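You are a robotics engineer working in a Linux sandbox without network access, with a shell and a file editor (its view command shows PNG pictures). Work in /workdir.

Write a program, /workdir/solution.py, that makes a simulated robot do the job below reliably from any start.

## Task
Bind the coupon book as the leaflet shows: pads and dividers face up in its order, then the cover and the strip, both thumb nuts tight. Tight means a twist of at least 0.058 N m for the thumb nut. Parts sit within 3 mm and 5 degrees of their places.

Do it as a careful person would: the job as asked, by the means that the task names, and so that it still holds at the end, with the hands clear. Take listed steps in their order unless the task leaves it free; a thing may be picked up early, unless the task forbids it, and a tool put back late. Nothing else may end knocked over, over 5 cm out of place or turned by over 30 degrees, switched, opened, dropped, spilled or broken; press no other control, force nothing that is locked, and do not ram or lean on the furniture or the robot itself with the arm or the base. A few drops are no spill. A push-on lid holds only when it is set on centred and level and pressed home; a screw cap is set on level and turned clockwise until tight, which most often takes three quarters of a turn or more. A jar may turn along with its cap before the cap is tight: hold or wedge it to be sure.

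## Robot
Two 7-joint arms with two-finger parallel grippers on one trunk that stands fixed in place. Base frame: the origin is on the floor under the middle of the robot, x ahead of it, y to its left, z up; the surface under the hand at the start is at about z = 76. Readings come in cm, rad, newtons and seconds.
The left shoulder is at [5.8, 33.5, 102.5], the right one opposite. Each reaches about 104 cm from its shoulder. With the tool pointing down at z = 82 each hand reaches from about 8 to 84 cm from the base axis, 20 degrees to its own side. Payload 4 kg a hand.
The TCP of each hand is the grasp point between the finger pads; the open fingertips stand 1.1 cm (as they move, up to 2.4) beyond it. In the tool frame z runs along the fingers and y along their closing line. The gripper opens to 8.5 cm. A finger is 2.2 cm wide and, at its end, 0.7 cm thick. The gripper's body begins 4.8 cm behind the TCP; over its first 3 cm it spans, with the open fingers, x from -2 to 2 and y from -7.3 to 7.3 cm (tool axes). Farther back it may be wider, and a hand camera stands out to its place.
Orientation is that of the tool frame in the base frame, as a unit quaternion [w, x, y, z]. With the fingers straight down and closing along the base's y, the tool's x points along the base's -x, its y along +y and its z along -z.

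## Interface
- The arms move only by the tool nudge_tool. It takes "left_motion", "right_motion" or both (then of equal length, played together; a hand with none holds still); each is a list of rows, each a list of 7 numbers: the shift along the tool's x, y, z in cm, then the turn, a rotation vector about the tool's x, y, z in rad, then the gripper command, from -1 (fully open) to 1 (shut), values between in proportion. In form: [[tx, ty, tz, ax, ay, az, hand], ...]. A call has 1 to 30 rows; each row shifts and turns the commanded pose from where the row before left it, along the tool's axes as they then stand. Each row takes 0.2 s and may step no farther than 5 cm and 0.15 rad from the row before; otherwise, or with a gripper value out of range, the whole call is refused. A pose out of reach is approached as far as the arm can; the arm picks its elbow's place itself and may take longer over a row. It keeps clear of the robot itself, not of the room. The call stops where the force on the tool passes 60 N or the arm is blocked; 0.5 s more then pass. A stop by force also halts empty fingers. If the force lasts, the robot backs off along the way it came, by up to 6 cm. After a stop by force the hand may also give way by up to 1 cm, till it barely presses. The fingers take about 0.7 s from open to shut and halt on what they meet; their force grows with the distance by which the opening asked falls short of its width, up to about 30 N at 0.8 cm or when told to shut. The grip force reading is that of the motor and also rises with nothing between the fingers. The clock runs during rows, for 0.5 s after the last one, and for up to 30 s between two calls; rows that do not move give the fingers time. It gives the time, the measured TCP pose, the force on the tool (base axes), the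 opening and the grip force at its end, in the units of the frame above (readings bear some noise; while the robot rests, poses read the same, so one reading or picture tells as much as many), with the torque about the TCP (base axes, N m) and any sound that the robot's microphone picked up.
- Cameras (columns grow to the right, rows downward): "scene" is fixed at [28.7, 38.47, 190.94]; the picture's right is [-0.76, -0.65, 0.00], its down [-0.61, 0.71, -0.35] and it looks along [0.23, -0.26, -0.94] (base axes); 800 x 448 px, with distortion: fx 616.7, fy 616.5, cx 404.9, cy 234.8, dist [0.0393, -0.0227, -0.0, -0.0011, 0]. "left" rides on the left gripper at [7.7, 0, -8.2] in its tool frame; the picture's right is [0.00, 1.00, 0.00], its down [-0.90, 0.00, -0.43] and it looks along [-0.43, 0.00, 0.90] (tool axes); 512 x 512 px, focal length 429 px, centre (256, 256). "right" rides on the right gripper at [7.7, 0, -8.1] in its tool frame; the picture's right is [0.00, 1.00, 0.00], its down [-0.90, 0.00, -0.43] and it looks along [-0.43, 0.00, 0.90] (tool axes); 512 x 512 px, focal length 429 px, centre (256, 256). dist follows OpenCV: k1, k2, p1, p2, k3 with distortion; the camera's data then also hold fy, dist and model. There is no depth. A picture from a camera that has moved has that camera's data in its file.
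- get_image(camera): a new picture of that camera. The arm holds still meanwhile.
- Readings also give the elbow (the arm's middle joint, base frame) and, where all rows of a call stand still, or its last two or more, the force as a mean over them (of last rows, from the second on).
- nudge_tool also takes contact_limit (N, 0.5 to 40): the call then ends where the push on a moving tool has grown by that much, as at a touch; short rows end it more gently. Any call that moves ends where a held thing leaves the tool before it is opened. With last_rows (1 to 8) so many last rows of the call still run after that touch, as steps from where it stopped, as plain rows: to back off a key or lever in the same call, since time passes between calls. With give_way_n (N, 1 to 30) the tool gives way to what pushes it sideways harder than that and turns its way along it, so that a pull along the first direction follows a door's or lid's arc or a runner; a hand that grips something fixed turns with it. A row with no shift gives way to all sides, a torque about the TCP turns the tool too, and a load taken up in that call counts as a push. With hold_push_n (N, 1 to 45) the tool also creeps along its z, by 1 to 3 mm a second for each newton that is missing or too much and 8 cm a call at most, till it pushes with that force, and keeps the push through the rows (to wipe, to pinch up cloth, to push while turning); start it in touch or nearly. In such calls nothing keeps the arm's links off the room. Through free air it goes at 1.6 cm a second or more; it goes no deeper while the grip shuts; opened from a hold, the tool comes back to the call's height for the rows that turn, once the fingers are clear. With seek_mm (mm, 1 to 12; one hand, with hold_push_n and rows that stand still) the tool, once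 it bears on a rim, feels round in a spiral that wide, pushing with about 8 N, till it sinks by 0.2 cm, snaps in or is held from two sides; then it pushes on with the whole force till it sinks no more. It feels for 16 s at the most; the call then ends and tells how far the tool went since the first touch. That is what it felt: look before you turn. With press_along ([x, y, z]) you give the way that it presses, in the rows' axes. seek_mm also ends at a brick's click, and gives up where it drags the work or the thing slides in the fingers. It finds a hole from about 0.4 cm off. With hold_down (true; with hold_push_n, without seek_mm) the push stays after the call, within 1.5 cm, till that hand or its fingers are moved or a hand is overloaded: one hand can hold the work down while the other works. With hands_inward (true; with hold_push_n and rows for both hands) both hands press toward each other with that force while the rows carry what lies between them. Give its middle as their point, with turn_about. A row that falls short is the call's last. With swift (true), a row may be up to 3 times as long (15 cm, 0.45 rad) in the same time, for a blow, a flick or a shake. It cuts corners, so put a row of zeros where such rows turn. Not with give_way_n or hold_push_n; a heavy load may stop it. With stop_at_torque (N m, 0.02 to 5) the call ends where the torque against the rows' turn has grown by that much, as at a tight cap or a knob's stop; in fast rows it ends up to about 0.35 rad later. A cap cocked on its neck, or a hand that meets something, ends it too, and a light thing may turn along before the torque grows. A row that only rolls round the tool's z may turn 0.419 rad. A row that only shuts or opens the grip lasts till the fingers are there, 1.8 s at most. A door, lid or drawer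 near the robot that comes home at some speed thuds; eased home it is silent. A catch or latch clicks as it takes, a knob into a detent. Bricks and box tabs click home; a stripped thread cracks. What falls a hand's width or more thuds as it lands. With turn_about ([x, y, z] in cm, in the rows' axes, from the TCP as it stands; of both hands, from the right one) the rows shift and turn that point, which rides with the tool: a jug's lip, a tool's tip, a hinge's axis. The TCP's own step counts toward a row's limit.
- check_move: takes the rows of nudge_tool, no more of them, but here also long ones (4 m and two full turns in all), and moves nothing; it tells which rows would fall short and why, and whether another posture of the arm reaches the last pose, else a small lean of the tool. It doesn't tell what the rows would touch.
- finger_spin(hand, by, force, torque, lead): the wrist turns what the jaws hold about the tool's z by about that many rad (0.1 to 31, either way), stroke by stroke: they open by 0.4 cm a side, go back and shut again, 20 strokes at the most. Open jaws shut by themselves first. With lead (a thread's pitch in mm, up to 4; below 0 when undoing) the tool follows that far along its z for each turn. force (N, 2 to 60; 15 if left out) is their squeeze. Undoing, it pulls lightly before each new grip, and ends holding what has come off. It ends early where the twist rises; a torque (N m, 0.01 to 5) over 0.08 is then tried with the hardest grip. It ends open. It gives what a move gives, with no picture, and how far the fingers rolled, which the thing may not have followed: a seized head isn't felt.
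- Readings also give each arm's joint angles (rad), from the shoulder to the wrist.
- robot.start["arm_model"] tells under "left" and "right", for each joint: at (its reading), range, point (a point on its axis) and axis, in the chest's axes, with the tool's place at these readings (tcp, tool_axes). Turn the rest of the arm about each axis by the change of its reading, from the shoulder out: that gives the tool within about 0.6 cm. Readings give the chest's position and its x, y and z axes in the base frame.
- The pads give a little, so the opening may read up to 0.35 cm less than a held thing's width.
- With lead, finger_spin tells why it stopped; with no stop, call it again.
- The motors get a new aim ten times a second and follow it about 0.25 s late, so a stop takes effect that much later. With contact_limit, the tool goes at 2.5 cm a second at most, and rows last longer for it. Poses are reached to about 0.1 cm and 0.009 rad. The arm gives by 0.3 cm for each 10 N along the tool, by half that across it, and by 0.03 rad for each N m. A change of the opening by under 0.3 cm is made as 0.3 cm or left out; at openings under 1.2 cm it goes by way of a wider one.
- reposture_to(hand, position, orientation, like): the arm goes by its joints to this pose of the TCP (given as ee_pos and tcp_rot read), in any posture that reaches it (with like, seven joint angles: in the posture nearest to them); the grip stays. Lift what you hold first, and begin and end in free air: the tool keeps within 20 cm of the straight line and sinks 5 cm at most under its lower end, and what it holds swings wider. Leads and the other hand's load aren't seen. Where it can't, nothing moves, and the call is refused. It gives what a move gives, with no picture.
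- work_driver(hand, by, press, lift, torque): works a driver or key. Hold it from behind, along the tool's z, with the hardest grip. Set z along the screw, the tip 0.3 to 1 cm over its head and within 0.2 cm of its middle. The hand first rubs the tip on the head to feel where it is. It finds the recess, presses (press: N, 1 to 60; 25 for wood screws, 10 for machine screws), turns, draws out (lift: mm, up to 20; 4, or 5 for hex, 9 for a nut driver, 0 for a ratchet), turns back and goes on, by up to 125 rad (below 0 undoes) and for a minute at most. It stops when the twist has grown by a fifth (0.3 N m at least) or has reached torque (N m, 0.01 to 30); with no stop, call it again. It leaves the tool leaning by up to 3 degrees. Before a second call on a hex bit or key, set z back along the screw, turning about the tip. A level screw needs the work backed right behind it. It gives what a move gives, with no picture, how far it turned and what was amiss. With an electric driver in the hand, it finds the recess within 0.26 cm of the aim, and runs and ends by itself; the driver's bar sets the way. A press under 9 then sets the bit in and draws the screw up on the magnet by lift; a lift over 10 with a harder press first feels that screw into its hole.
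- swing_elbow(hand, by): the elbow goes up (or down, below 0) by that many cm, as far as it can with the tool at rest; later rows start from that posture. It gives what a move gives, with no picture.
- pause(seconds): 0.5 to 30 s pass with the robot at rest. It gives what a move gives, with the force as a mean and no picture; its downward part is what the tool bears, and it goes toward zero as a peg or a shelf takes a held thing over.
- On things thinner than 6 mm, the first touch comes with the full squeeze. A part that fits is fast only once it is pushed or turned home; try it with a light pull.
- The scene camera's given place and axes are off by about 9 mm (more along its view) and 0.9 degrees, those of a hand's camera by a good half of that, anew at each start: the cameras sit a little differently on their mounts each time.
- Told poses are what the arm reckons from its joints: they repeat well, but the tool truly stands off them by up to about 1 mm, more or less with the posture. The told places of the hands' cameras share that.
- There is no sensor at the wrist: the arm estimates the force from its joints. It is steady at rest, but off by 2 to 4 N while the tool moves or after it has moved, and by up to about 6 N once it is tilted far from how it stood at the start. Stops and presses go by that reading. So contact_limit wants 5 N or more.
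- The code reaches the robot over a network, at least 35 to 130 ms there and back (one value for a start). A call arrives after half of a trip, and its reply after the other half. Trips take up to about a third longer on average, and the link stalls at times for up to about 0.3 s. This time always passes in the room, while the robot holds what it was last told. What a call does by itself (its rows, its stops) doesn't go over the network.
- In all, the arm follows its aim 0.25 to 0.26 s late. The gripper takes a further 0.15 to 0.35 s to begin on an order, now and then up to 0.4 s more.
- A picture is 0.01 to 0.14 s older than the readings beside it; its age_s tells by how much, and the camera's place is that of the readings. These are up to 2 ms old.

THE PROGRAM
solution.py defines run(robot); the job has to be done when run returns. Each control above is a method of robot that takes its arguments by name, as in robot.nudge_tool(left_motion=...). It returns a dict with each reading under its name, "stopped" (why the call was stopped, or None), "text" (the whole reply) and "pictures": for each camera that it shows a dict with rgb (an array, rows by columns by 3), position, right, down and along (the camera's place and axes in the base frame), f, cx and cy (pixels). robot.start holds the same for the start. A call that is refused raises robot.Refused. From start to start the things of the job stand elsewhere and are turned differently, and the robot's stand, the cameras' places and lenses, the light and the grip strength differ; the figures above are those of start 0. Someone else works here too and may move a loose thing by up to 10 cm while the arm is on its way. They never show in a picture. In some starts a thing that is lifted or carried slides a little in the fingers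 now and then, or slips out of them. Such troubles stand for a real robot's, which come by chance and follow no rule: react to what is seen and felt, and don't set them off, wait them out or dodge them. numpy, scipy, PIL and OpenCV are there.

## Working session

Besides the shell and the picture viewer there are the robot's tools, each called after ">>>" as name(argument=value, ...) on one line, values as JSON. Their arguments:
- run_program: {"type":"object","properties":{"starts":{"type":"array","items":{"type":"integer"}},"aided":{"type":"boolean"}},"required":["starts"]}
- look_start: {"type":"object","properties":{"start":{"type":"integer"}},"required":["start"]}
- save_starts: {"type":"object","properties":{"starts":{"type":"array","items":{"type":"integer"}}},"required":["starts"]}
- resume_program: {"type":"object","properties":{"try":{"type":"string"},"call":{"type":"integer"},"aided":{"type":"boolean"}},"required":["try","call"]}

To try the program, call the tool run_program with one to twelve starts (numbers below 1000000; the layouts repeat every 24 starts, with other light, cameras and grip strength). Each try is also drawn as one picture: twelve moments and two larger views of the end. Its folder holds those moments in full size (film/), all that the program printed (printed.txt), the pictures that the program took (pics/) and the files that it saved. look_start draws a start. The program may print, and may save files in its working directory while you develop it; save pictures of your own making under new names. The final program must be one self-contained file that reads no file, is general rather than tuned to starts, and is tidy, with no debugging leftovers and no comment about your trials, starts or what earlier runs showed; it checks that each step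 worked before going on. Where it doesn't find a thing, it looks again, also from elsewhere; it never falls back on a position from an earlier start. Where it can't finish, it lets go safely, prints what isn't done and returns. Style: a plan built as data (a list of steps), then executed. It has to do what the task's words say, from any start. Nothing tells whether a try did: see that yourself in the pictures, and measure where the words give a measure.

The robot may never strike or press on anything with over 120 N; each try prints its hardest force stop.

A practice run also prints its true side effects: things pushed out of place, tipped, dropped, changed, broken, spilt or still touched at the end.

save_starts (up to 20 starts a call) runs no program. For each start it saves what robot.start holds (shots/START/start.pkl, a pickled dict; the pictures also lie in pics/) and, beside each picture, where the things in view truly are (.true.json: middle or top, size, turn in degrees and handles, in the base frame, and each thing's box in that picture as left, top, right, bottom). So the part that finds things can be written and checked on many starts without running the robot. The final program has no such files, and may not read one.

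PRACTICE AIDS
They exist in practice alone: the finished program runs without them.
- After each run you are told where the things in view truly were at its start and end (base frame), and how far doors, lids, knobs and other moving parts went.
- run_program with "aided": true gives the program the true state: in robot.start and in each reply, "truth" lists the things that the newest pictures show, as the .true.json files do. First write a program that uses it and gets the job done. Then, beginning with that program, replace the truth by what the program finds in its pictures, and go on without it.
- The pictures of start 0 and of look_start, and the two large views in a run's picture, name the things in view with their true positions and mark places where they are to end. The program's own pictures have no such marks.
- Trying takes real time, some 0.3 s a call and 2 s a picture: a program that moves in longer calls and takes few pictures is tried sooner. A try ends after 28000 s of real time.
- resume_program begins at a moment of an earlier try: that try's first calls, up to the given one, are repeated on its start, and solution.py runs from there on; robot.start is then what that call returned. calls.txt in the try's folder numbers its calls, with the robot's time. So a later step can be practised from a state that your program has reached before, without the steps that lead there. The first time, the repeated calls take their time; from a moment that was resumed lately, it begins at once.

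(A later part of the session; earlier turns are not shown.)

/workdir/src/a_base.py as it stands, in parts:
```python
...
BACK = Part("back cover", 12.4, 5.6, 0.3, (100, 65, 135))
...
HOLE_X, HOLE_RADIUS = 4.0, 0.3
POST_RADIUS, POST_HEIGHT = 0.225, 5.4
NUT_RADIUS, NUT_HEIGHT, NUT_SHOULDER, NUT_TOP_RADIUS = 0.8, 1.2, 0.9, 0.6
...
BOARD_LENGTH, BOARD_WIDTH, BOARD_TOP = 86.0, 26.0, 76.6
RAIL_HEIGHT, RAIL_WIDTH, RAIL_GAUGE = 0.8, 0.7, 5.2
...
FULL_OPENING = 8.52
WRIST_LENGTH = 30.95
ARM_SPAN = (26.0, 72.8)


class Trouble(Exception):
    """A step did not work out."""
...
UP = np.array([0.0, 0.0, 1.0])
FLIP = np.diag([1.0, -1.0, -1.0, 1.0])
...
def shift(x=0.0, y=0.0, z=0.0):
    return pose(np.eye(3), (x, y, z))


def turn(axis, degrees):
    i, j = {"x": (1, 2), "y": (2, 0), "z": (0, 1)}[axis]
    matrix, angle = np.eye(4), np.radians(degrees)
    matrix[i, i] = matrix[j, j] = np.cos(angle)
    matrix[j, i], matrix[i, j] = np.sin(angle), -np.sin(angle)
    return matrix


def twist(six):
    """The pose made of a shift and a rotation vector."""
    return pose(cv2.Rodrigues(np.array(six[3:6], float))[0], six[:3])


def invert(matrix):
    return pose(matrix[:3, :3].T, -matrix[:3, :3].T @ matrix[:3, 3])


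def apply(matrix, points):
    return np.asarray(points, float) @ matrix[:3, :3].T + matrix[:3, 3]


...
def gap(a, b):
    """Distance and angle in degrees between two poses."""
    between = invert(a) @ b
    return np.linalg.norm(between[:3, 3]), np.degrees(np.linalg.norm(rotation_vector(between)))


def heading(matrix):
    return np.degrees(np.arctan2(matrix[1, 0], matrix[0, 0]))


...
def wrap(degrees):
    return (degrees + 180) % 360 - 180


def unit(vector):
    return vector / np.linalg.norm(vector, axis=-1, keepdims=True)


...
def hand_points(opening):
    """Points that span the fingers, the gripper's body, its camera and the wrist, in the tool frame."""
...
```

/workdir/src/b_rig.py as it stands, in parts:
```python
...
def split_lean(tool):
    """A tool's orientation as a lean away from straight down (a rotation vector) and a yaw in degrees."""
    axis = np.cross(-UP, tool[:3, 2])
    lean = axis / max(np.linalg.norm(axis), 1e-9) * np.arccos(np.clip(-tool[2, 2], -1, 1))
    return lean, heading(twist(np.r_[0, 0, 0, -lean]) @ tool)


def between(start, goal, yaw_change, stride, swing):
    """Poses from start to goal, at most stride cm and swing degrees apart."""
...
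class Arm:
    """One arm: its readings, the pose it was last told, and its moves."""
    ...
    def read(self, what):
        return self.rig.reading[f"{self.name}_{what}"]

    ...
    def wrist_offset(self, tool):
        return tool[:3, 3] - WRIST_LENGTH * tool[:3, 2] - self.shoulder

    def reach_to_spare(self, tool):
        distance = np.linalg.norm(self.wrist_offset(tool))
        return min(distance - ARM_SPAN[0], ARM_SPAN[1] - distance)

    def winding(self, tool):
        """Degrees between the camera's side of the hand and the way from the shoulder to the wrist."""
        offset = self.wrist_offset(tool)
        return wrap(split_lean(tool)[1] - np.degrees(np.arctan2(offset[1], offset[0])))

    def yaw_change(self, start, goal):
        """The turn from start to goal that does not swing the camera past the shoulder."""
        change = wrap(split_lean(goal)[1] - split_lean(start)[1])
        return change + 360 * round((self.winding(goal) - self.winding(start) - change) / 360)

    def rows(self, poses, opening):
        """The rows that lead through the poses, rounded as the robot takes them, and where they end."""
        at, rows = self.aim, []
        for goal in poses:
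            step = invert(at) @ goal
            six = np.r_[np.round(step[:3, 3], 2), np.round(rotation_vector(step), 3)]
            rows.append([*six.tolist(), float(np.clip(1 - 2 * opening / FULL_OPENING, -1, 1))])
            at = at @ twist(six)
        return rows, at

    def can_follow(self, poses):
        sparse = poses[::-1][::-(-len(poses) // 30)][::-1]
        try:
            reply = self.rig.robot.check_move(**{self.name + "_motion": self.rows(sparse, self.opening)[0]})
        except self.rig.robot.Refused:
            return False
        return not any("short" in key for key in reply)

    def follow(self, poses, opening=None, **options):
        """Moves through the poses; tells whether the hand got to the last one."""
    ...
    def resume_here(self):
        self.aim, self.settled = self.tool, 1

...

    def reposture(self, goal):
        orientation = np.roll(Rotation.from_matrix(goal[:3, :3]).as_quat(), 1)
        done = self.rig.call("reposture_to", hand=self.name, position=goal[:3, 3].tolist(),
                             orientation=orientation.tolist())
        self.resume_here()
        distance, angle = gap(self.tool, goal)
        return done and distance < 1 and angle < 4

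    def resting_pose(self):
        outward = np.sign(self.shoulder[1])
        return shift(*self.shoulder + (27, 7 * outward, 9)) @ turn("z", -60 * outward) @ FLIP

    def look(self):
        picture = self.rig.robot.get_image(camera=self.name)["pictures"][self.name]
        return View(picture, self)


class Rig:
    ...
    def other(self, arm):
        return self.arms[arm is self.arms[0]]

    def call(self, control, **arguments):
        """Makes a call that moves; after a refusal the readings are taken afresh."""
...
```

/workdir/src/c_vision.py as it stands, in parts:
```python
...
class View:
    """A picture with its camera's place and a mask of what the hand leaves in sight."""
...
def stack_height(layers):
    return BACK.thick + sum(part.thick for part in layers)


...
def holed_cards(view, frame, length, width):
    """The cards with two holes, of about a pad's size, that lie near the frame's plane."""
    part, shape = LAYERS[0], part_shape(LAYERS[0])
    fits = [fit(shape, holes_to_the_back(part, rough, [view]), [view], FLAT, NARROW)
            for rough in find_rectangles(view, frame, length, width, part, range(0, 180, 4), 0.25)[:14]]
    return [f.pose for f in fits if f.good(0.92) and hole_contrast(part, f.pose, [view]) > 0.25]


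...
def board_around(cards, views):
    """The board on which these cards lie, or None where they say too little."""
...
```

```bash
cd /workdir; python - <<'E'
s=open('src/b_rig.py').read()
a=s.index('    def yaw_change(self'); b=s.index('    def rows(self')
s=s[:a]+'''    def reaches(self, tool, spare=0.0):
        return self.reach_to_spare(tool) >= spare and abs(self.winding(tool)) < 150

    def within_reach(self, tool):
        """The pose, drawn toward the shoulder or pushed from it as far as the arm's span asks."""
        offset = self.wrist_offset(tool)
        span = np.clip(np.linalg.norm(offset), *ARM_SPAN)
        outward = np.sqrt(max(span ** 2 - offset[2] ** 2, 100))
        return shift(*unit(offset[:2]) * outward - offset[:2]) @ tool

    def yaw_change(self, goal):
        """The turn to the goal that keeps the wrist's last joint off its stops."""
        now = self.winding(self.aim)
        now += 360 * round((-np.degrees(self.read("joint angles")[6]) - now) / 360)
        change = wrap(split_lean(goal)[1] - split_lean(self.aim)[1])
        return change + 360 * round((self.winding(goal) - now - change) / 360)

'''+s[b:]
a=s.index('    def reposture(self'); b=s.index('    def look(self')
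s=s[:a]+'''    def reposture(self, goal):
        offset = self.wrist_offset(goal)
        like = [-np.arctan2(offset[1], offset[0]), 0.5, 0, 1.4, 0, 1.2, -np.radians(self.winding(goal))]
        orientation = np.roll(Rotation.from_matrix(goal[:3, :3]).as_quat(), 1)
        done = self.rig.call("reposture_to", hand=self.name, position=goal[:3, 3].tolist(),
                             orientation=orientation.tolist(), like=[float(angle) for angle in like])
        self.resume_here()
        distance, angle = gap(self.tool, goal)
        return done and distance < 1 and angle < 4

    def resting_pose(self):
        outward = np.sign(self.shoulder[1])
        return shift(*self.shoulder + (20, 20 * outward, 7)) @ turn("z", 45 + 45 * outward) @ FLIP

'''+s[b:]
open('src/b_rig.py','w').write(s)
E
cat > src/d_desk.py <<'E'


# ---------------------------------------------------------------- the desk

def box(frame, low, high):
    low, high = np.array(low, float), np.array(high, float)
    return frame @ shift(*(low + high) / 2), (high - low) / 2


def part_box(part, placed, height=None):
    return box(placed, (-part.length / 2, -part.width / 2, 0),
               (part.length / 2 + part.tab, part.width / 2, height or part.thick))


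def distances(points, boxes):
    """Each point's distance from the nearest box; below zero inside one."""
    frames, halves = np.array([invert(frame) for frame, _ in boxes]), np.array([half for _, half in boxes])
    beyond = np.abs(points @ frames[:, :3, :3].transpose(0, 2, 1) + frames[:, None, :3, 3]) - halves[:, None]
    return (np.linalg.norm(np.maximum(beyond, 0), axis=2) + np.minimum(beyond.max(2), 0)).min(0)


class Desk:
    """Where the things are, as last seen."""

    def __init__(self):
        self.board = None
        self.places = {}
        self.rails = []
        self.nuts = []
        self.stacked = []

    @property
    def book(self):
        return self.places[BACK]

    def seat(self, part):
        """Where the next layer is to lie."""
        return self.book @ shift(0, BACK.hole_y - part.hole_y, stack_height(self.stacked))

    def post_top(self, side):
        return apply(self.book, (side * HOLE_X, BACK.hole_y, POST_HEIGHT))

    def backdrop(self):
        """The room behind the board that the leaflet, leaning back, and the things beside it take up."""
        edge = self.board @ shift(0, BOARD_WIDTH / 2)
        return [box(edge @ shift(0, 0.4) @ turn("x", -24.5), (-70, 0, -1), (70, 12, 29.5)),
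                box(edge, (-70, 1.7, 0), (70, 30, 8.4)), box(edge, (-70, 2.4, 0), (70, 30, 11.9))]

    def obstacles(self, but=()):
        """Boxes around all that stands on the desk, but for the parts or nuts named."""
        boxes = self.backdrop() + [box(rail, (-RAIL_WIDTH / 2, -BOARD_WIDTH / 2, 0),
                                       (RAIL_WIDTH / 2, BOARD_WIDTH / 2, RAIL_HEIGHT)) for rail in self.rails]
        wanted = [thing for thing in [*self.places, *self.nuts] if not any(thing is other for other in but)]
        for thing in wanted:
            if thing is BACK:
                boxes += [part_box(BACK, self.book, stack_height(self.stacked)),
                          box(self.book @ shift(0, BACK.hole_y), (-4.9, -0.9, 0), (4.9, 0.9, POST_HEIGHT + 0.2))]
                boxes += [box(self.book, (6, -2.7, 0), (7.2, 2.7, stack_height(self.stacked)))] * (len(self.stacked) > 1)
            elif isinstance(thing, Part):
                boxes.append(part_box(thing, self.places[thing]))
            else:
                boxes.append(box(thing, (-NUT_RADIUS, -NUT_RADIUS, 0), (NUT_RADIUS, NUT_RADIUS, NUT_HEIGHT)))
        return boxes


# ---------------------------------------------------------------- moving about

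def clearance(tools, points, boxes):
    """For each pose of the tool, the room between its points and the boxes or the board."""
    spots = [apply(tool, points) for tool in tools]
    return np.array([min(distances(spot, boxes).min(), spot[:, 2].min() - BOARD_TOP) for spot in spots])


class Pilot:
    """Takes the hands through free air."""

    def __init__(self, rig, desk):
        self.rig, self.desk = rig, desk

    def route(self, arm, goal, lift, stride):
        """A way to the goal that rises by lift first and comes down at the end."""
        start, change = arm.aim, arm.yaw_change(goal)
        if not lift:
            return [arm.within_reach(tool) for tool in between(start, goal, change, stride, 7)[:-1]] + [goal]
        height = min(max(start[2, 3], goal[2, 3]), min(start[2, 3], goal[2, 3]) + 8) + lift
        rises = [max(height - end[2, 3], 0) for end in (start, goal)]
        away = -0.2 * self.desk.board[:3, 1] if self.desk.board is not None else 0
        top, over = (shift(*rise * (UP + away)) @ end for rise, end in zip(rises, (start, goal)))
        tools = (between(start, top, None, stride, 7) + [top] + between(top, over, change, stride, 7) + [over]
                 + between(over, goal, None, stride, 7))
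        return [arm.within_reach(tool) for tool in tools[:-1]] + [goal]

    def is_clear(self, arm, tools, opening):
        if self.desk.board is None:
            return True
        points = np.vstack([hand_points(opening), hand_points(arm.read("width")), arm.load])
        tools = [arm.aim] + tools
        room = clearance(tools, points, self.desk.obstacles())
        travelled = np.cumsum([0] + [gap(a, b)[0] for a, b in zip(tools, tools[1:])])
        needed = np.minimum(room[0] + 0.15 * travelled, room[-1] + 0.15 * (travelled[-1] - travelled))
        return (room >= np.minimum(needed - 0.25, 1.2)).all()

    def go(self, arm, goal, opening=None, alone=True):
        """Brings the hand to the goal, the other one out of its way first; tells whether it got there."""
        opening = arm.opening if opening is None else opening
        if alone:
            self.rest(self.rig.other(arm))
        stride = 3.0 if len(arm.load) else 4.0
        for lift in (0, 3, 7, 13):
            tools = self.route(arm, goal, lift, stride)
            if self.is_clear(arm, self.route(arm, goal, lift, 1.5), opening) and arm.can_follow(tools):
                if arm.follow(tools, opening):
                    return True
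                if self.rig.reading["stopped"]:
                    raise Trouble(f"the {arm.name} hand was stopped on its way: {self.rig.reading['stopped']}")
        return self.go_by_joints(arm, goal, opening)

    def go_by_joints(self, arm, goal, opening):
        """Changes the arm's posture high above the desk."""
        top, over = (arm.within_reach(shift(0, 0, max(SAFE_HEIGHT - end[2, 3], 0)) @ end) for end in (arm.aim, goal))
        rise = between(arm.aim, top, None, 3, 7)
        if not self.is_clear(arm, rise, opening):
            return False
        arm.follow([arm.within_reach(tool) for tool in rise], opening)
        if arm.tool[2, 3] < SAFE_HEIGHT - 5 or not arm.reposture(over):
            return False
        descent = [arm.within_reach(tool) for tool in between(arm.aim, goal, None, 3, 7)[:-1]] + [goal]
        return self.is_clear(arm, descent, opening) and arm.can_follow(descent) and arm.follow(descent)

    def rest(self, arm):
        if gap(arm.tool, arm.resting_pose())[0] > 3 and not self.go(arm, arm.resting_pose(), alone=False):
            raise Trouble(f"the {arm.name} hand can't get out of the way")

    def viewpoints(self, arm, target, distance, yaw, slant):
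        """Poses from which the camera looks at the target, the nearest to the wished yaw and slant first."""
        frame = np.eye(4) if self.desk.board is None else self.desk.board
        to_shoulder = np.cross(UP, unit((arm.shoulder - target) * (1, 1, 0)))
        options = sorted(product((0, 7, 14, 21, 28, 36, 44, -10, -20), (0, -30, 30, -60, 60, -100, 100, 180)),
                         key=lambda option: abs(option[0]) + 0.4 * abs(option[1]))
        for lean, spin in options:
            camera = (twist(np.r_[target, np.radians(lean) * to_shoulder]) @ turn("z", heading(frame))
                      @ turn("y", slant[0]) @ turn("x", -slant[1]) @ shift(z=distance) @ turn("z", yaw + spin - 90) @ FLIP)
            tool = camera @ invert(arm.mount)
            if arm.reaches(tool, 1.5) and (self.desk.board is None or clearance(
                    [tool], hand_points(FULL_OPENING), self.desk.obstacles())[0] > 2):
                yield tool

    def look_at(self, arm, target, distance, yaw=0, slant=(0, 0), alone=True):
        """A view of the target; slant moves the camera toward the board's x and y by these degrees."""
        for tool, _ in zip(self.viewpoints(arm, np.asarray(target, float), distance, yaw, slant), range(3)):
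            if self.go(arm, tool, None if len(arm.load) else FULL_OPENING, alone):
                return arm.look()
        raise Trouble(f"the {arm.name} hand can't get a view of the place")
E
python - <<'E'
s=open('/workdir/src/a_base.py').read()
s=s.replace('ARM_SPAN = (26.0, 72.8)\n','ARM_SPAN = (26.0, 72.8)\nSAFE_HEIGHT = 104.0\n')
open('/workdir/src/a_base.py','w').write(s)
E
cat > src/z_dev.py <<'E'


# ================================================================ DEV
import pickle, time, traceback
np.set_printoptions(precision=2, suppress=True, linewidth=220)
DEV = dict(log=[], tag="", truth={}, calls=0)
_look, _call = Arm.look, Rig.call
def dev_look(self):
    reply = self.rig.robot.get_image(camera=self.name)
    DEV["calls"] += 1
    picture = reply["pictures"][self.name]
    DEV["truth"] = reply.get("truth", [])
    who = [f.name for f in traceback.extract_stack()[:-1] if f.name not in ("look_at", "<listcomp>", "<genexpr>", "dev", "<lambda>")][-1]
    reading = {k: v for k, v in self.rig.reading.items() if k not in ("pictures", "text", "arm_model")}
    light = {k: (cv2.imencode(".png", v)[1] if k == "rgb" else v) for k, v in picture.items()}
    DEV["log"].append(dict(tag=DEV["tag"] + ":" + who, hand=self.name, picture=light, reading=reading, truth=DEV["truth"], error=self.mount_error.copy()))
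    print(f"   [pic {len(DEV['log']) - 1} {who}]")
    return View(picture, self)
def dev_call(self, control, **arguments):
    try:
        self.reading = getattr(self.robot, control)(**arguments); ok = True
    except self.robot.Refused as e:
        print("   REFUSED", control, str(e)[:200]); self.reading = self.robot.pause(seconds=0.5); ok = False
    r = self.reading
    hand = "left" if "left_motion" in arguments or arguments.get("hand") == "left" else "right"
    sound = [l for l in r["text"].split("\n") if "sound" in l.lower()]
    if r["stopped"] or sound or control != "nudge_tool" or DEV.get("verbose"):
        print("   call", control, hand, len(arguments.get(hand + "_motion", [])), np.array(r[hand + "_ee_pos"]), "F", r[hand + "_wrist_force"], "w", r[hand + "_width"], r[hand + "_grip_force"], "q", np.round(r[hand + "_joint angles"], 1), "t", r["time_s"], str(r["stopped"])[:70], sound)
    return ok
Arm.look, Rig.call = dev_look, dev_call
_can = Arm.can_follow
def dev_can(self, poses):
    ok = _can(self, poses)
    if not ok: print("   cannot follow", self.name, self.aim[:3, 3], "->", poses[-1][:3, 3], "wind %.0f %.0f" % (self.winding(self.aim), self.winding(poses[-1])), "spare %.1f" % self.reach_to_spare(poses[-1]), np.round(self.read("joint angles"), 1))
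    return ok
Arm.can_follow = dev_can
def dev_save(robot, **more):
    start = {k: v for k, v in robot.start.items()}
    pickle.dump(dict(start=start, log=DEV["log"], **more), open("log.pkl", "wb"))
E
cat > tmp/x_survey.py <<'E'
def run(robot):
    rig = Rig(robot); desk = Desk(); pilot = Pilot(rig, desk); DEV["verbose"] = True
    try:
        views = [View(robot.start["pictures"]["scene"])] + [View(robot.start["pictures"][a.name], a) for a in rig.arms]
        desk.board = board_around([c for v in views for c in holed_cards(v, shift(50, 25, 77.8), 100, 160)], views)
        arm = rig.arms[0]
        for x in (-26, 0, 26):
            DEV["tag"] = "survey"; pilot.look_at(arm, apply(desk.board, (x, 0, 0)), 36)
        for arm, x in ((rig.arms[0], 8), (rig.arms[1], 24)):
            for yaw, slant, d in ((0, (0, -8), 24), (50, (-20, -10), 22), (-50, (15, -10), 22), (0, (-25, -20), 19), (-20, (20, -25), 26)):
                DEV["tag"] = "cal"; pilot.look_at(arm, apply(desk.board, (x, 1, 0)), d, yaw, slant)
    except Exception: traceback.print_exc(file=__import__("sys").stdout)
    dev_save(robot, board=desk.board)
E
cat > mk.sh <<'E'
#!/bin/sh
# mk.sh [extra]: final build without argument, dev build with one
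cd /workdir
if [ -z "$1" ]; then cat src/[a-y]_*.py > solution.py; else cat src/[a-y]_*.py src/z_dev.py "$@" > solution.py; fi
python -m py_compile solution.py && wc -l solution.py
E
chmod +x mk.sh; ./mk.sh tmp/x_survey.py
```

```text
882 solution.py
```

>>> run_program(starts=[0,1,2,3,6,8,10,11,13,16,18,27], aided=true)

```text
start 0: the program ran to its end; ended at 148 s after 89 calls; force stops 0; side effects: none; picture: runs/017_start0/film.png
truly, at the start (base frame, cm): blue coupon pad middle [48.1, -8.5, 77.7], turned -135.0 degrees; teal tab divider middle [73.1, 16.5, 77.5], turned -135.0 degrees; green coupon pad middle [91.4, 22.5, 77.7], turned -135.0 degrees; brown tab divider middle [42.1, -26.7, 77.5], turned -135.0 degrees; yellow coupon pad middle [36.4, -20.2, 77.7], turned -135.0 degrees; red tab divider middle [78.6, 34.4, 77.5], turned -135.0 degrees; orange coupon pad middle [67.4, 23.1, 77.7], turned -135.0 degrees; white tab divider middle [53.8, -15.1, 77.5], turned -135.0 degrees; pink coupon pad middle [85.2, 28.6, 77.7], turned -135.0 degrees; floral front cover middle [41.9, -2.3, 77.5], turned -135.0 degrees; binding strip middle [79.7, 10.8, 77.5], turned -135.0 degrees; thumb nut middle [54.2, 0.6, 77.2], turned -37.0 degrees; thumb nut middle [61.2, 6.7, 77.2], turned 180.0 degrees; box lid middle [50.2, -37.5, 85.7], turned -135.0 degrees; gift box middle [50.2, -37.5, 80.8], turned -135.0 degrees; blue card offcut middle [62.9, -30.4, 76.0], turned -73.0 degrees
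truly, at the end (base frame, cm): blue coupon pad middle [48.1, -8.5, 77.7], turned -135.0 degrees; teal tab divider middle [73.1, 16.5, 77.5], turned -135.0 degrees; green coupon pad middle [91.4, 22.5, 77.7], turned -135.0 degrees; brown tab divider middle [42.1, -26.7, 77.5], turned -135.0 degrees; yellow coupon pad middle [36.4, -20.2, 77.7], turned -135.0 degrees; red tab divider middle [78.6, 34.4, 77.5], turned -135.0 degrees; orange coupon pad middle [67.4, 23.1, 77.7], turned -135.0 degrees; white tab divider middle [53.8, -15.1, 77.5], turned -135.0 degrees; pink coupon pad middle [85.2, 28.6, 77.7], turned -135.0 degrees; floral front cover middle [41.9, -2.3, 77.5], turned -135.0 degrees; binding strip middle [79.7, 10.8, 77.5], turned -135.0 degrees; thumb nut middle [54.2, 0.6, 77.2], turned -37.0 degrees; thumb nut middle [61.2, 6.7, 77.2], turned 180.0 degrees; box lid middle [50.2, -37.5, 85.7], turned -135.0 degrees; gift box middle [50.2, -37.5, 80.8], turned -135.0 degrees; grey work board middle [60.5, 4.6, 76.7], turned -135.0 degrees
truly, parts that move: top right drawer cabinet drawer slides from 0 (shut) to 315 (open) mm: 0 at the start, 0 to 0 on the way, 0 at the end

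   cannot follow right [ 44.93 -15.87 104.03] -> [44.99 -6.12 82.01] wind 135 -123 spare 9.0 [ 1.1  0.9  1.8  1.6 -1.1  2.  -3.1]
   cannot follow right [ 44.93 -15.87 104.03] -> [44.99 -6.12 82.01] wind 135 -123 spare 9.0 [ 1.1  0.9  1.8  1.6 -1.1  2.  -3.1]
   call nudge_tool right 1 [ 44.93 -15.87 104.03] F [1.6, -0.7, -0.5] w 8.52 0.1 q [ 1.1  0.9  1.8  1.6 -1.1  2.  -3.1] t 107.8 None []
   call reposture_to right 0 [ 45.01  -6.15 103.91] F [4.6, -1.3, -2.6] w 8.52 0.0 q [ 1.1  0.9  0.4  0.9 -2.7 -2.   1.3] t 122.3 None []
   call nudge_tool right 8 [45.03 -6.13 82.1 ] F [3.4, 0.1, -1.9] w 8.52 0.0 q [ 1.1  1.2  0.3  1.1 -2.7 -1.6  0.9] t 124.5 None []
   [pic 11 run]
   cannot follow right [45.01 -6.13 82.06] -> [ 39.08 -11.48  90.61] wind -123 150 spare 16.1 [ 1.1  1.2  0.3  1.1 -2.7 -1.6  0.9]
   cannot follow right [45.01 -6.13 82.06] -> [ 39.08 -11.48  90.61] wind -123 150 spare 16.1 [ 1.1  1.2  0.3  1.1 -2.7 -1.6  0.9]
   cannot follow right [45.01 -6.13 82.06] -> [ 39.08 -11.48  90.61] wind -123 150 spare 16.1 [ 1.1  1.2  0.3  1.1 -2.7 -1.6  0.9]
   cannot follow right [45.01 -6.13 82.06] -> [ 39.08 -11.48  90.61] wind -123 150 spare 16.1 [ 1.1  1.2  0.3  1.1 -2.7 -1.6  0.9]
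   call nudge_tool right 8 [ 45.01  -6.11 104.08] F [3.9, -0.8, -3.5] w 8.52 0.1 q [ 1.1  0.9  0.3  0.9 -2.6 -2.   1.2] t 127.5 None []
   REFUSED reposture_to it found no way there; nothing moved
   call reposture_to right 0 [ 45.02  -6.12 104.01] F [3.9, -0.8, -3.5] w 8.52 0.1 q [ 1.1  0.9  0.3  0.9 -2.6 -2.   1.2] t 128.7 None []
   cannot follow right [ 45.02  -6.12 104.01] -> [ 40.73 -12.42  91.37] wind -123 136 spare 17.1 [ 1.1  0.9  0.3  0.9 -2.6 -2.   1.2]
   cannot follow right [ 45.02  -6.12 104.01] -> [ 40.73 -12.42  91.37] wind -123 136 spare 17.1 [ 1.1  0.9  0.3  0.9 -2.6 -2.   1.2]
   cannot follow right [ 45.02  -6.12 104.01] -> [ 40.73 -12.42  91.37] wind -123 136 spare 17.1 [ 1.1  0.9  0.3  0.9 -2.6 -2.   1.2]
   cannot follow right [ 45.02  -6.12 104.01] -> [ 40.73 -12.42  91.37] wind -123 136 spare 17.1 [ 1.1  0.9  0.3  0.9 -2.6 -2.   1.2]
   call nudge_tool right 1 [ 45.01  -6.12 104.02] F [3.9, -0.8, -3.4] w 8.52 0.0 q [ 1.1  0.9  0.3  0.9 -2.6 -2.   1.2] t 130.0 None []
   call reposture_to right 0 [ 40.7  -12.44 104.06] F [2.4, 1.2, 0.5] w 8.52 0.1 q [-1.7 -0.8 -1.3  1.7 -0.8  1.6 -3. ] t 146.1 None []
   call nudge_tool right 5 [ 40.69 -12.39  91.25] F [2.3, 0.6, 0.8] w 8.52 0.2 q [-1.7 -1.  -1.4  1.9 -1.1  1.5 -2.8] t 148.0 None []
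   [pic 12 run]

start 1: the program ran to its end; ended at 136 s after 81 calls; force stops 0; side effects: none; picture: runs/017_start1/film.png
truly, at the start (base frame, cm): blue coupon pad middle [48.1, -8.5, 77.7], turned -135.0 degrees; teal tab divider middle [73.1, 16.6, 77.5], turned -135.0 degrees; green coupon pad middle [91.4, 22.5, 77.7], turned -135.0 degrees; brown tab divider middle [42.1, -26.7, 77.5], turned -135.0 degrees; yellow coupon pad middle [36.4, -20.1, 77.7], turned -135.0 degrees; red tab divider middle [78.6, 34.4, 77.5], turned -135.0 degrees; orange coupon pad middle [67.4, 23.1, 77.7], turned -135.0 degrees; white tab divider middle [53.8, -15.1, 77.5], turned -135.0 degrees; pink coupon pad middle [85.2, 28.7, 77.7], turned -135.0 degrees; floral front cover middle [41.9, -2.3, 77.5], turned -135.0 degrees; binding strip middle [79.7, 10.8, 77.5], turned -135.0 degrees; thumb nut middle [60.7, 16.8, 77.2], turned -7.0 degrees; thumb nut middle [68.4, -3.2, 77.2], turned 56.0 degrees; box lid middle [50.2, -37.5, 85.7], turned -135.0 degrees; gift box middle [50.2, -37.5, 80.8], turned -135.0 degrees; blue card offcut middle [62.9, -30.4, 76.0], turned -73.0 degrees
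truly, at the end (base frame, cm): blue coupon pad middle [48.1, -8.5, 77.7], turned -135.0 degrees; teal tab divider middle [73.1, 16.6, 77.5], turned -135.0 degrees; green coupon pad middle [91.4, 22.5, 77.7], turned -135.0 degrees; brown tab divider middle [42.1, -26.7, 77.5], turned -135.0 degrees; yellow coupon pad middle [36.4, -20.1, 77.7], turned -135.0 degrees; red tab divider middle [78.6, 34.4, 77.5], turned -135.0 degrees; orange coupon pad middle [67.4, 23.1, 77.7], turned -135.0 degrees; white tab divider middle [53.8, -15.1, 77.5], turned -135.0 degrees; pink coupon pad middle [85.2, 28.7, 77.7], turned -135.0 degrees; floral front cover middle [41.9, -2.3, 77.5], turned -135.0 degrees; binding strip middle [79.7, 10.8, 77.5], turned -135.0 degrees; thumb nut middle [60.7, 16.8, 77.2], turned -7.0 degrees; thumb nut middle [68.4, -3.2, 77.2], turned 56.0 degrees; box lid middle [50.2, -37.5, 85.7], turned -135.0 degrees; gift box middle [50.2, -37.5, 80.8], turned -135.0 degrees; grey work board middle [60.5, 4.6, 76.7], turned -135.0 degrees
truly, parts that move: top right drawer cabinet drawer slides from 0 (shut) to 315 (open) mm: 0 at the start, 0 to 0 on the way, 0 at the end
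1  1.6  1.9 -1.2  1.7 -2.8]
   cannot follow right [ 44.23 -16.15  87.94] -> [48.6 -9.7 83.8] wind 136 130 spare 5.0 [ 1.   1.1  1.6  1.9 -1.2  1.7 -2.8]
   cannot follow right [ 44.23 -16.15  87.94] -> [48.6 -9.7 83.8] wind 136 130 spare 5.0 [ 1.   1.1  1.6  1.9 -1.2  1.7 -2.8]
   call nudge_tool right 6 [ 44.24 -16.11 104.08] F [1.0, 2.5, -2.9] w 8.51 0.0 q [ 1.1  0.8  1.8  1.7 -1.   1.9 -3.1] t 97.8 None []
   REFUSED reposture_to it found no way there; nothing moved
   call reposture_to right 0 [ 44.24 -16.12 104.03] F [0.9, 2.5, -2.9] w 8.51 0.1 q [ 1.1  0.8  1.8  1.7 -1.   1.9 -3.1] t 99.0 None []
   cannot follow right [ 44.24 -16.12 104.03] -> [44.13 -6.44 81.97] wind 136 -123 spare 9.9 [ 1.1  0.8  1.8  1.7 -1.   1.9 -3.1]
   cannot follow right [ 44.24 -16.12 104.03] -> [44.13 -6.44 81.97] wind 136 -123 spare 9.9 [ 1.1  0.8  1.8  1.7 -1.   1.9 -3.1]
   cannot follow right [ 44.24 -16.12 104.03] -> [44.13 -6.44 81.97] wind 136 -123 spare 9.9 [ 1.1  0.8  1.8  1.7 -1.   1.9 -3.1]
   cannot follow right [ 44.24 -16.12 104.03] -> [44.13 -6.44 81.97] wind 136 -123 spare 9.9 [ 1.1  0.8  1.8  1.7 -1.   1.9 -3.1]
   call nudge_tool right 1 [ 44.24 -16.12 104.03] F [0.9, 2.4, -2.8] w 8.51 0.0 q [ 1.1  0.8  1.8  1.7 -1.   1.9 -3.1] t 100.1 None []
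   call reposture_to right 0 [ 44.15  -6.42 104.05] F [1.8, -0.6, -3.2] w 8.51 0.1 q [ 1.2  0.9  0.5  1.  -2.7 -1.9  1.2] t 113.9 None []
   call nudge_tool right 8 [44.11 -6.46 81.91] F [-0.3, 1.2, -0.3] w 8.51 0.1 q [ 1.1  1.2  0.3  1.1 -2.8 -1.6  1. ] t 116.2 None []
   [pic 11 run]
   cannot follow right [44.12 -6.45 81.94] -> [ 39.95 -12.79  91.32] wind -123 137 spare 16.2 [ 1.1  1.2  0.3  1.1 -2.8 -1.6  1. ]
   cannot follow right [44.12 -6.45 81.94] -> [ 39.95 -12.79  91.32] wind -123 137 spare 16.2 [ 1.1  1.2  0.3  1.1 -2.8 -1.6  1. ]
   cannot follow right [44.12 -6.45 81.94] -> [ 39.95 -12.79  91.32] wind -123 137 spare 16.2 [ 1.1  1.2  0.3  1.1 -2.8 -1.6  1. ]
   cannot follow right [44.12 -6.45 81.94] -> [ 39.95 -12.79  91.32] wind -123 137 spare 16.2 [ 1.1  1.2  0.3  1.1 -2.8 -1.6  1. ]
   call nudge_tool right 8 [ 44.04  -6.58 104.04] F [2.4, 1.7, -2.9] w 8.51 0.1 q [ 1.1  0.9  0.3  1.  -2.7 -1.9  1.2] t 118.9 None []
   call reposture_to right 0 [ 40.   -12.84 104.05] F [1.2, 2.6, -0.9] w 8.51 0.0 q [-1.6 -0.8 -1.3  1.7 -0.8  1.6 -3. ] t 134.5 None []
   call nudge_tool right 5 [ 39.93 -12.81  91.26] F [-1.1, 0.4, 1.2] w 8.51 0.1 q [-1.7 -1.  -1.4  1.9 -1.   1.4 -2.8] t 136.1 None []
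   [pic 12 run]

start 2: the program ran to its end; ended at 112 s after 84 calls; force stops 0; side effects: none; picture: runs/017_start2/film.png
truly, at the start (base frame, cm): blue coupon pad middle [48.1, -1.4, 77.7], turned -135.0 degrees; teal tab divider middle [73.1, 23.6, 77.5], turned -135.0 degrees; green coupon pad middle [91.4, 29.6, 77.7], turned -135.0 degrees; brown tab divider middle [42.1, -19.6, 77.5], turned -135.0 degrees; yellow coupon pad middle [36.4, -13.1, 77.7], turned -135.0 degrees; red tab divider middle [78.6, 41.5, 77.5], turned -135.0 degrees; orange coupon pad middle [67.4, 30.2, 77.7], turned -135.0 degrees; white tab divider middle [53.8, -8.0, 77.5], turned -135.0 degrees; pink coupon pad middle [85.2, 35.7, 77.7], turned -135.0 degrees; floral front cover middle [41.9, 4.7, 77.5], turned -135.0 degrees; binding strip middle [79.7, 17.9, 77.5], turned -135.0 degrees; thumb nut middle [47.7, 10.8, 77.2], turned -47.0 degrees; thumb nut middle [66.8, 2.2, 77.2], turned -15.0 degrees; box lid middle [50.2, -30.4, 85.7], turned -135.0 degrees; gift box middle [50.2, -30.4, 80.8], turned -135.0 degrees; blue card offcut middle [62.9, -23.3, 76.0], turned -73.0 degrees
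truly, at the end (base frame, cm): blue coupon pad middle [48.1, -1.4, 77.7], turned -135.0 degrees; teal tab divider middle [73.1, 23.6, 77.5], turned -135.0 degrees; green coupon pad middle [91.4, 29.6, 77.7], turned -135.0 degrees; brown tab divider middle [42.1, -19.6, 77.5], turned -135.0 degrees; yellow coupon pad middle [36.4, -13.1, 77.7], turned -135.0 degrees; red tab divider middle [78.6, 41.5, 77.5], turned -135.0 degrees; orange coupon pad middle [67.4, 30.2, 77.7], turned -135.0 degrees; white tab divider middle [53.8, -8.0, 77.5], turned -135.0 degrees; pink coupon pad middle [85.2, 35.7, 77.7], turned -135.0 degrees; floral front cover middle [41.9, 4.7, 77.5], turned -135.0 degrees; binding strip middle [79.7, 17.9, 77.5], turned -135.0 degrees; thumb nut middle [47.7, 10.8, 77.2], turned -47.0 degrees; thumb nut middle [66.8, 2.2, 77.2], turned -15.0 degrees; box lid middle [50.2, -30.4, 85.7], turned -135.0 degrees; gift box middle [50.2, -30.4, 80.8], turned -135.0 degrees; blue card offcut middle [62.9, -23.3, 76.0], turned -73.0 degrees
2.  -1.  -1.7  1.7 -1.   1.5 -2.8]
   call nudge_tool right 6 [ 42.35  -7.9  104.06] F [1.4, -1.6, 0.2] w 8.51 0.1 q [-1.9 -0.8 -1.6  1.4 -0.9  1.8 -3. ] t 106.2 None []
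   REFUSED reposture_to it found no way there; nothing moved
   call reposture_to right 0 [ 42.37  -7.9  103.98] F [1.3, -1.7, 0.1] w 8.51 0.1 q [-1.9 -0.8 -1.6  1.4 -0.9  1.8 -3. ] t 107.3 None []
   cannot follow right [ 42.37  -7.9  103.98] -> [46.2  -3.06 83.83] wind 146 124 spare 3.3 [-1.9 -0.8 -1.6  1.4 -0.9  1.8 -3. ]
   cannot follow right [ 42.37  -7.9  103.98] -> [46.2  -3.06 83.83] wind 146 124 spare 3.3 [-1.9 -0.8 -1.6  1.4 -0.9  1.8 -3. ]
   cannot follow right [ 42.37  -7.9  103.98] -> [46.2  -3.06 83.83] wind 146 124 spare 3.3 [-1.9 -0.8 -1.6  1.4 -0.9  1.8 -3. ]
   cannot follow right [ 42.37  -7.9  103.98] -> [46.2  -3.06 83.83] wind 146 124 spare 3.3 [-1.9 -0.8 -1.6  1.4 -0.9  1.8 -3. ]
   call nudge_tool right 1 [ 42.37  -7.9  103.99] F [1.4, -1.7, 0.2] w 8.51 0.0 q [-1.9 -0.8 -1.6  1.4 -0.9  1.8 -3. ] t 108.3 None []
   REFUSED reposture_to it found no way there; nothing moved
   call reposture_to right 0 [ 42.37  -7.9  103.99] F [1.3, -1.6, 0.2] w 8.51 0.1 q [-1.9 -0.8 -1.6  1.4 -0.9  1.8 -3. ] t 109.6 None []
   cannot follow right [ 42.37  -7.9  103.99] -> [41.72  0.23 82.02] wind 146 -129 spare 5.4 [-1.9 -0.8 -1.6  1.4 -0.9  1.8 -3. ]
   cannot follow right [ 42.37  -7.9  103.99] -> [41.72  0.23 82.02] wind 146 -129 spare 5.4 [-1.9 -0.8 -1.6  1.4 -0.9  1.8 -3. ]
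   cannot follow right [ 42.37  -7.9  103.99] -> [41.72  0.23 82.02] wind 146 -129 spare 5.4 [-1.9 -0.8 -1.6  1.4 -0.9  1.8 -3. ]
   cannot follow right [ 42.37  -7.9  103.99] -> [41.72  0.23 82.02] wind 146 -129 spare 5.4 [-1.9 -0.8 -1.6  1.4 -0.9  1.8 -3. ]
   call nudge_tool right 1 [ 42.37  -7.9  103.99] F [1.3, -1.6, 0.2] w 8.51 0.1 q [-1.9 -0.8 -1.6  1.4 -0.9  1.8 -3. ] t 110.7 None []
   REFUSED reposture_to it found no way there; nothing moved
   call reposture_to right 0 [ 42.37  -7.9  103.99] F [1.4, -1.7, 0.1] w 8.51 0.1 q [-1.9 -0.8 -1.6  1.4 -0.9  1.8 -3. ] t 111.8 None []
Traceback (most recent call last):
  File "solution.py", line 880, in run
    DEV["tag"] = "cal"; pilot.look_at(arm, apply(desk.board, (x, 1, 0)), d, yaw, slant)
                        ~~~~~~~~~~~~~^^^^^^^^^^^^^^^^^^^^^^^^^^^^^^^^^^^^^^^^^^^^^^^^^^
  File "solution.py", line 830, in look_at
    raise Trouble(f"the {arm.name} hand can't get a view of the place")
<run_path>.Trouble: the right hand can't get a view of the place

start 3: the program ran to its end; ended at 152 s after 82 calls; force stops 0; side effects: none; picture: runs/017_start3/film.png
truly, at the start (base frame, cm): blue coupon pad middle [48.1, -8.5, 77.7], turned -135.0 degrees; teal tab divider middle [73.1, 16.6, 77.5], turned -135.0 degrees; green coupon pad middle [91.4, 22.5, 77.7], turned -135.0 degrees; brown tab divider middle [42.1, -26.7, 77.5], turned -135.0 degrees; yellow coupon pad middle [36.4, -20.1, 77.7], turned -135.0 degrees; red tab divider middle [78.6, 34.4, 77.5], turned -135.0 degrees; orange coupon pad middle [67.4, 23.1, 77.7], turned -135.0 degrees; white tab divider middle [53.8, -15.1, 77.5], turned -135.0 degrees; pink coupon pad middle [85.2, 28.7, 77.7], turned -135.0 degrees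; floral front cover middle [41.9, -2.3, 77.5], turned -135.0 degrees; binding strip middle [79.7, 10.8, 77.5], turned -135.0 degrees; thumb nut middle [61.7, 12.4, 77.2], turned 44.0 degrees; thumb nut middle [53.8, 0.6, 77.2], turned 36.0 degrees; box lid middle [50.2, -37.5, 85.7], turned -135.0 degrees; gift box middle [50.2, -37.5, 80.8], turned -135.0 degrees; blue card offcut middle [62.9, -30.4, 76.0], turned -73.0 degrees
truly, at the end (base frame, cm): blue coupon pad middle [48.1, -8.5, 77.7], turned -135.0 degrees; teal tab divider middle [73.1, 16.6, 77.5], turned -135.0 degrees; green coupon pad middle [91.4, 22.5, 77.7], turned -135.0 degrees; brown tab divider middle [42.1, -26.7, 77.5], turned -135.0 degrees; yellow coupon pad middle [36.4, -20.1, 77.7], turned -135.0 degrees; red tab divider middle [78.6, 34.4, 77.5], turned -135.0 degrees; orange coupon pad middle [67.4, 23.1, 77.7], turned -135.0 degrees; white tab divider middle [53.8, -15.1, 77.5], turned -135.0 degrees; pink coupon pad middle [85.2, 28.7, 77.7], turned -135.0 degrees; floral front cover middle [41.9, -2.3, 77.5], turned -135.0 degrees; binding strip middle [79.7, 10.8, 77.5], turned -135.0 degrees; thumb nut middle [61.7, 12.4, 77.2], turned 44.0 degrees; thumb nut middle [53.8, 0.6, 77.2], turned 36.0 degrees; box lid middle [50.2, -37.5, 85.7], turned -135.0 degrees; gift box middle [50.2, -37.5, 80.8], turned -135.0 degrees; grey work board middle [60.5, 4.6, 76.7], turned -135.0 degrees
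truly, parts that move: top right drawer cabinet drawer slides from 0 (shut) to 315 (open) mm: 0 at the start, 0 to 0 on the way, 0 at the end
1.7 -2.8]
   cannot follow right [ 45.24 -17.46  88.  ] -> [ 49.71 -11.    83.82] wind 138 131 spare 4.9 [ 1.   1.   1.6  1.9 -1.2  1.7 -2.8]
   cannot follow right [ 45.24 -17.46  88.  ] -> [ 49.71 -11.    83.82] wind 138 131 spare 4.9 [ 1.   1.   1.6  1.9 -1.2  1.7 -2.8]
   call nudge_tool right 6 [ 45.22 -17.38 104.03] F [-0.3, 0.7, -0.9] w 8.53 0.1 q [ 1.   0.8  1.8  1.6 -1.   1.9 -3.1] t 113.8 None []
   REFUSED reposture_to it found no way there; nothing moved
   call reposture_to right 0 [ 45.23 -17.38 103.98] F [-0.3, 0.7, -0.9] w 8.53 0.0 q [ 1.   0.8  1.8  1.6 -1.   1.9 -3.1] t 114.9 None []
   cannot follow right [ 45.23 -17.38 103.98] -> [45.17 -7.65 81.97] wind 137 -123 spare 10.2 [ 1.   0.8  1.8  1.6 -1.   1.9 -3.1]
   cannot follow right [ 45.23 -17.38 103.98] -> [45.17 -7.65 81.97] wind 137 -123 spare 10.2 [ 1.   0.8  1.8  1.6 -1.   1.9 -3.1]
   cannot follow right [ 45.23 -17.38 103.98] -> [45.17 -7.65 81.97] wind 137 -123 spare 10.2 [ 1.   0.8  1.8  1.6 -1.   1.9 -3.1]
   cannot follow right [ 45.23 -17.38 103.98] -> [45.17 -7.65 81.97] wind 137 -123 spare 10.2 [ 1.   0.8  1.8  1.6 -1.   1.9 -3.1]
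   call nudge_tool right 1 [ 45.23 -17.38 103.99] F [-0.3, 0.8, -0.9] w 8.53 0.0 q [ 1.   0.8  1.8  1.6 -1.   1.9 -3.1] t 116.0 None []
   call reposture_to right 0 [ 45.18  -7.65 103.97] F [1.2, -0.2, 0.4] w 8.53 0.0 q [ 1.1  0.9  0.4  1.  -2.7 -1.9  1.2] t 129.4 None []
   call nudge_tool right 8 [45.12 -7.61 82.  ] F [0.0, -0.2, 0.3] w 8.53 0.0 q [ 1.1  1.2  0.3  1.2 -2.7 -1.6  0.9] t 131.6 None []
   [pic 11 run]
   cannot follow right [45.14 -7.63 81.99] -> [ 41.   -14.01  91.38] wind -123 139 spare 16.3 [ 1.1  1.2  0.3  1.2 -2.7 -1.6  0.9]
   cannot follow right [45.14 -7.63 81.99] -> [ 41.   -14.01  91.38] wind -123 139 spare 16.3 [ 1.1  1.2  0.3  1.2 -2.7 -1.6  0.9]
   cannot follow right [45.14 -7.63 81.99] -> [ 41.   -14.01  91.38] wind -123 139 spare 16.3 [ 1.1  1.2  0.3  1.2 -2.7 -1.6  0.9]
   cannot follow right [45.14 -7.63 81.99] -> [ 41.   -14.01  91.38] wind -123 139 spare 16.3 [ 1.1  1.2  0.3  1.2 -2.7 -1.6  0.9]
   call nudge_tool right 8 [ 45.1   -7.64 104.07] F [1.0, 0.5, -0.6] w 8.53 0.0 q [ 1.1  0.9  0.3  1.  -2.6 -1.9  1.2] t 134.2 None []
   call reposture_to right 0 [ 41.02 -14.   103.98] F [0.9, 1.2, 0.4] w 8.53 0.0 q [-1.7 -0.7 -1.4  1.7 -0.7  1.5 -3. ] t 150.4 None []
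   call nudge_tool right 5 [ 40.94 -14.09  91.35] F [-0.3, 0.3, 1.0] w 8.53 0.0 q [-1.7 -1.  -1.4  1.9 -1.   1.4 -2.8] t 152.2 None []
   [pic 12 run]

start 6: the program ran to its end; ended at 74 s after 60 calls; force stops 0; side effects: none; picture: runs/017_start6/film.png
truly, at the start (base frame, cm): blue coupon pad middle [40.0, 23.0, 77.7], turned -90.0 degrees; teal tab divider middle [40.0, 58.4, 77.5], turned -90.0 degrees; green coupon pad middle [48.7, 75.5, 77.7], turned -90.0 degrees; brown tab divider middle [48.7, 5.9, 77.5], turned -90.0 degrees; yellow coupon pad middle [40.0, 6.5, 77.7], turned -90.0 degrees; red tab divider middle [31.3, 74.9, 77.5], turned -90.0 degrees; orange coupon pad middle [31.3, 59.0, 77.7], turned -90.0 degrees; white tab divider middle [48.7, 22.4, 77.5], turned -90.0 degrees; pink coupon pad middle [40.0, 75.5, 77.7], turned -90.0 degrees; floral front cover middle [31.3, 23.0, 77.5], turned -90.0 degrees; binding strip middle [48.7, 59.0, 77.5], turned -90.0 degrees; thumb nut middle [49.9, 33.1, 77.2], turned 167.0 degrees; thumb nut middle [28.7, 10.6, 77.2], turned 101.0 degrees; box lid middle [62.0, 4.0, 85.7], turned -90.0 degrees; back cover middle [44.5, 41.0, 79.3], turned -90.0 degrees; gift box middle [62.0, 4.0, 80.8], turned -90.0 degrees
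truly, at the end (base frame, cm): blue coupon pad middle [40.0, 23.0, 77.7], turned -90.0 degrees; teal tab divider middle [40.0, 58.4, 77.5], turned -90.0 degrees; green coupon pad middle [48.7, 75.5, 77.7], turned -90.0 degrees; brown tab divider middle [48.7, 5.9, 77.5], turned -90.0 degrees; yellow coupon pad middle [40.0, 6.5, 77.7], turned -90.0 degrees; red tab divider middle [31.3, 74.9, 77.5], turned -90.0 degrees; orange coupon pad middle [31.3, 59.0, 77.7], turned -90.0 degrees; white tab divider middle [48.7, 22.4, 77.5], turned -90.0 degrees; pink coupon pad middle [40.0, 75.5, 77.7], turned -90.0 degrees; floral front cover middle [31.3, 23.0, 77.5], turned -90.0 degrees; binding strip middle [48.7, 59.0, 77.5], turned -90.0 degrees; thumb nut middle [49.9, 33.1, 77.2], turned 167.0 degrees; thumb nut middle [28.7, 10.6, 77.2], turned 101.0 degrees; grey work board middle [39.5, 41.0, 76.7], turned -90.0 degrees; box lid middle [62.0, 4.0, 85.7], turned -90.0 degrees; back cover middle [44.5, 41.0, 79.3], turned -90.0 degrees
truly, parts that move: lemon print bag clip lever turns from 0 (shut) to 20 (open) degrees: -0 at the start, -0 to -0 on the way, -0 at the end; grey floral bag clip lever turns from 0 (shut) to 20 (open) degrees: -0 at the start, -0 to -0 on the way, -0 at the end
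  1.   0.2  0.8  0.2  1.6 -2.3]
   call nudge_tool right 5 [ 35.74  19.27 104.15] F [0.2, -0.1, -0.3] w 8.53 0.0 q [ 1.3  1.   0.3  0.4  0.3  2.  -2.1] t 67.2 None []
   REFUSED reposture_to it found no way there; nothing moved
   call reposture_to right 0 [ 35.67  19.29 104.1 ] F [0.5, 0.4, -0.2] w 8.53 0.0 q [ 1.3  1.   0.3  0.3  0.3  2.  -2.1] t 68.5 None []
   cannot follow right [ 35.67  19.29 104.1 ] -> [34.15 20.4  86.24] wind -135 -85 spare 7.1 [ 1.3  1.   0.3  0.3  0.3  2.  -2.1]
   cannot follow right [ 35.67  19.29 104.1 ] -> [34.15 20.4  86.24] wind -135 -85 spare 7.1 [ 1.3  1.   0.3  0.3  0.3  2.  -2.1]
   cannot follow right [ 35.67  19.29 104.1 ] -> [34.15 20.4  86.24] wind -135 -85 spare 7.1 [ 1.3  1.   0.3  0.3  0.3  2.  -2.1]
   cannot follow right [ 35.67  19.29 104.1 ] -> [34.15 20.4  86.24] wind -135 -85 spare 7.1 [ 1.3  1.   0.3  0.3  0.3  2.  -2.1]
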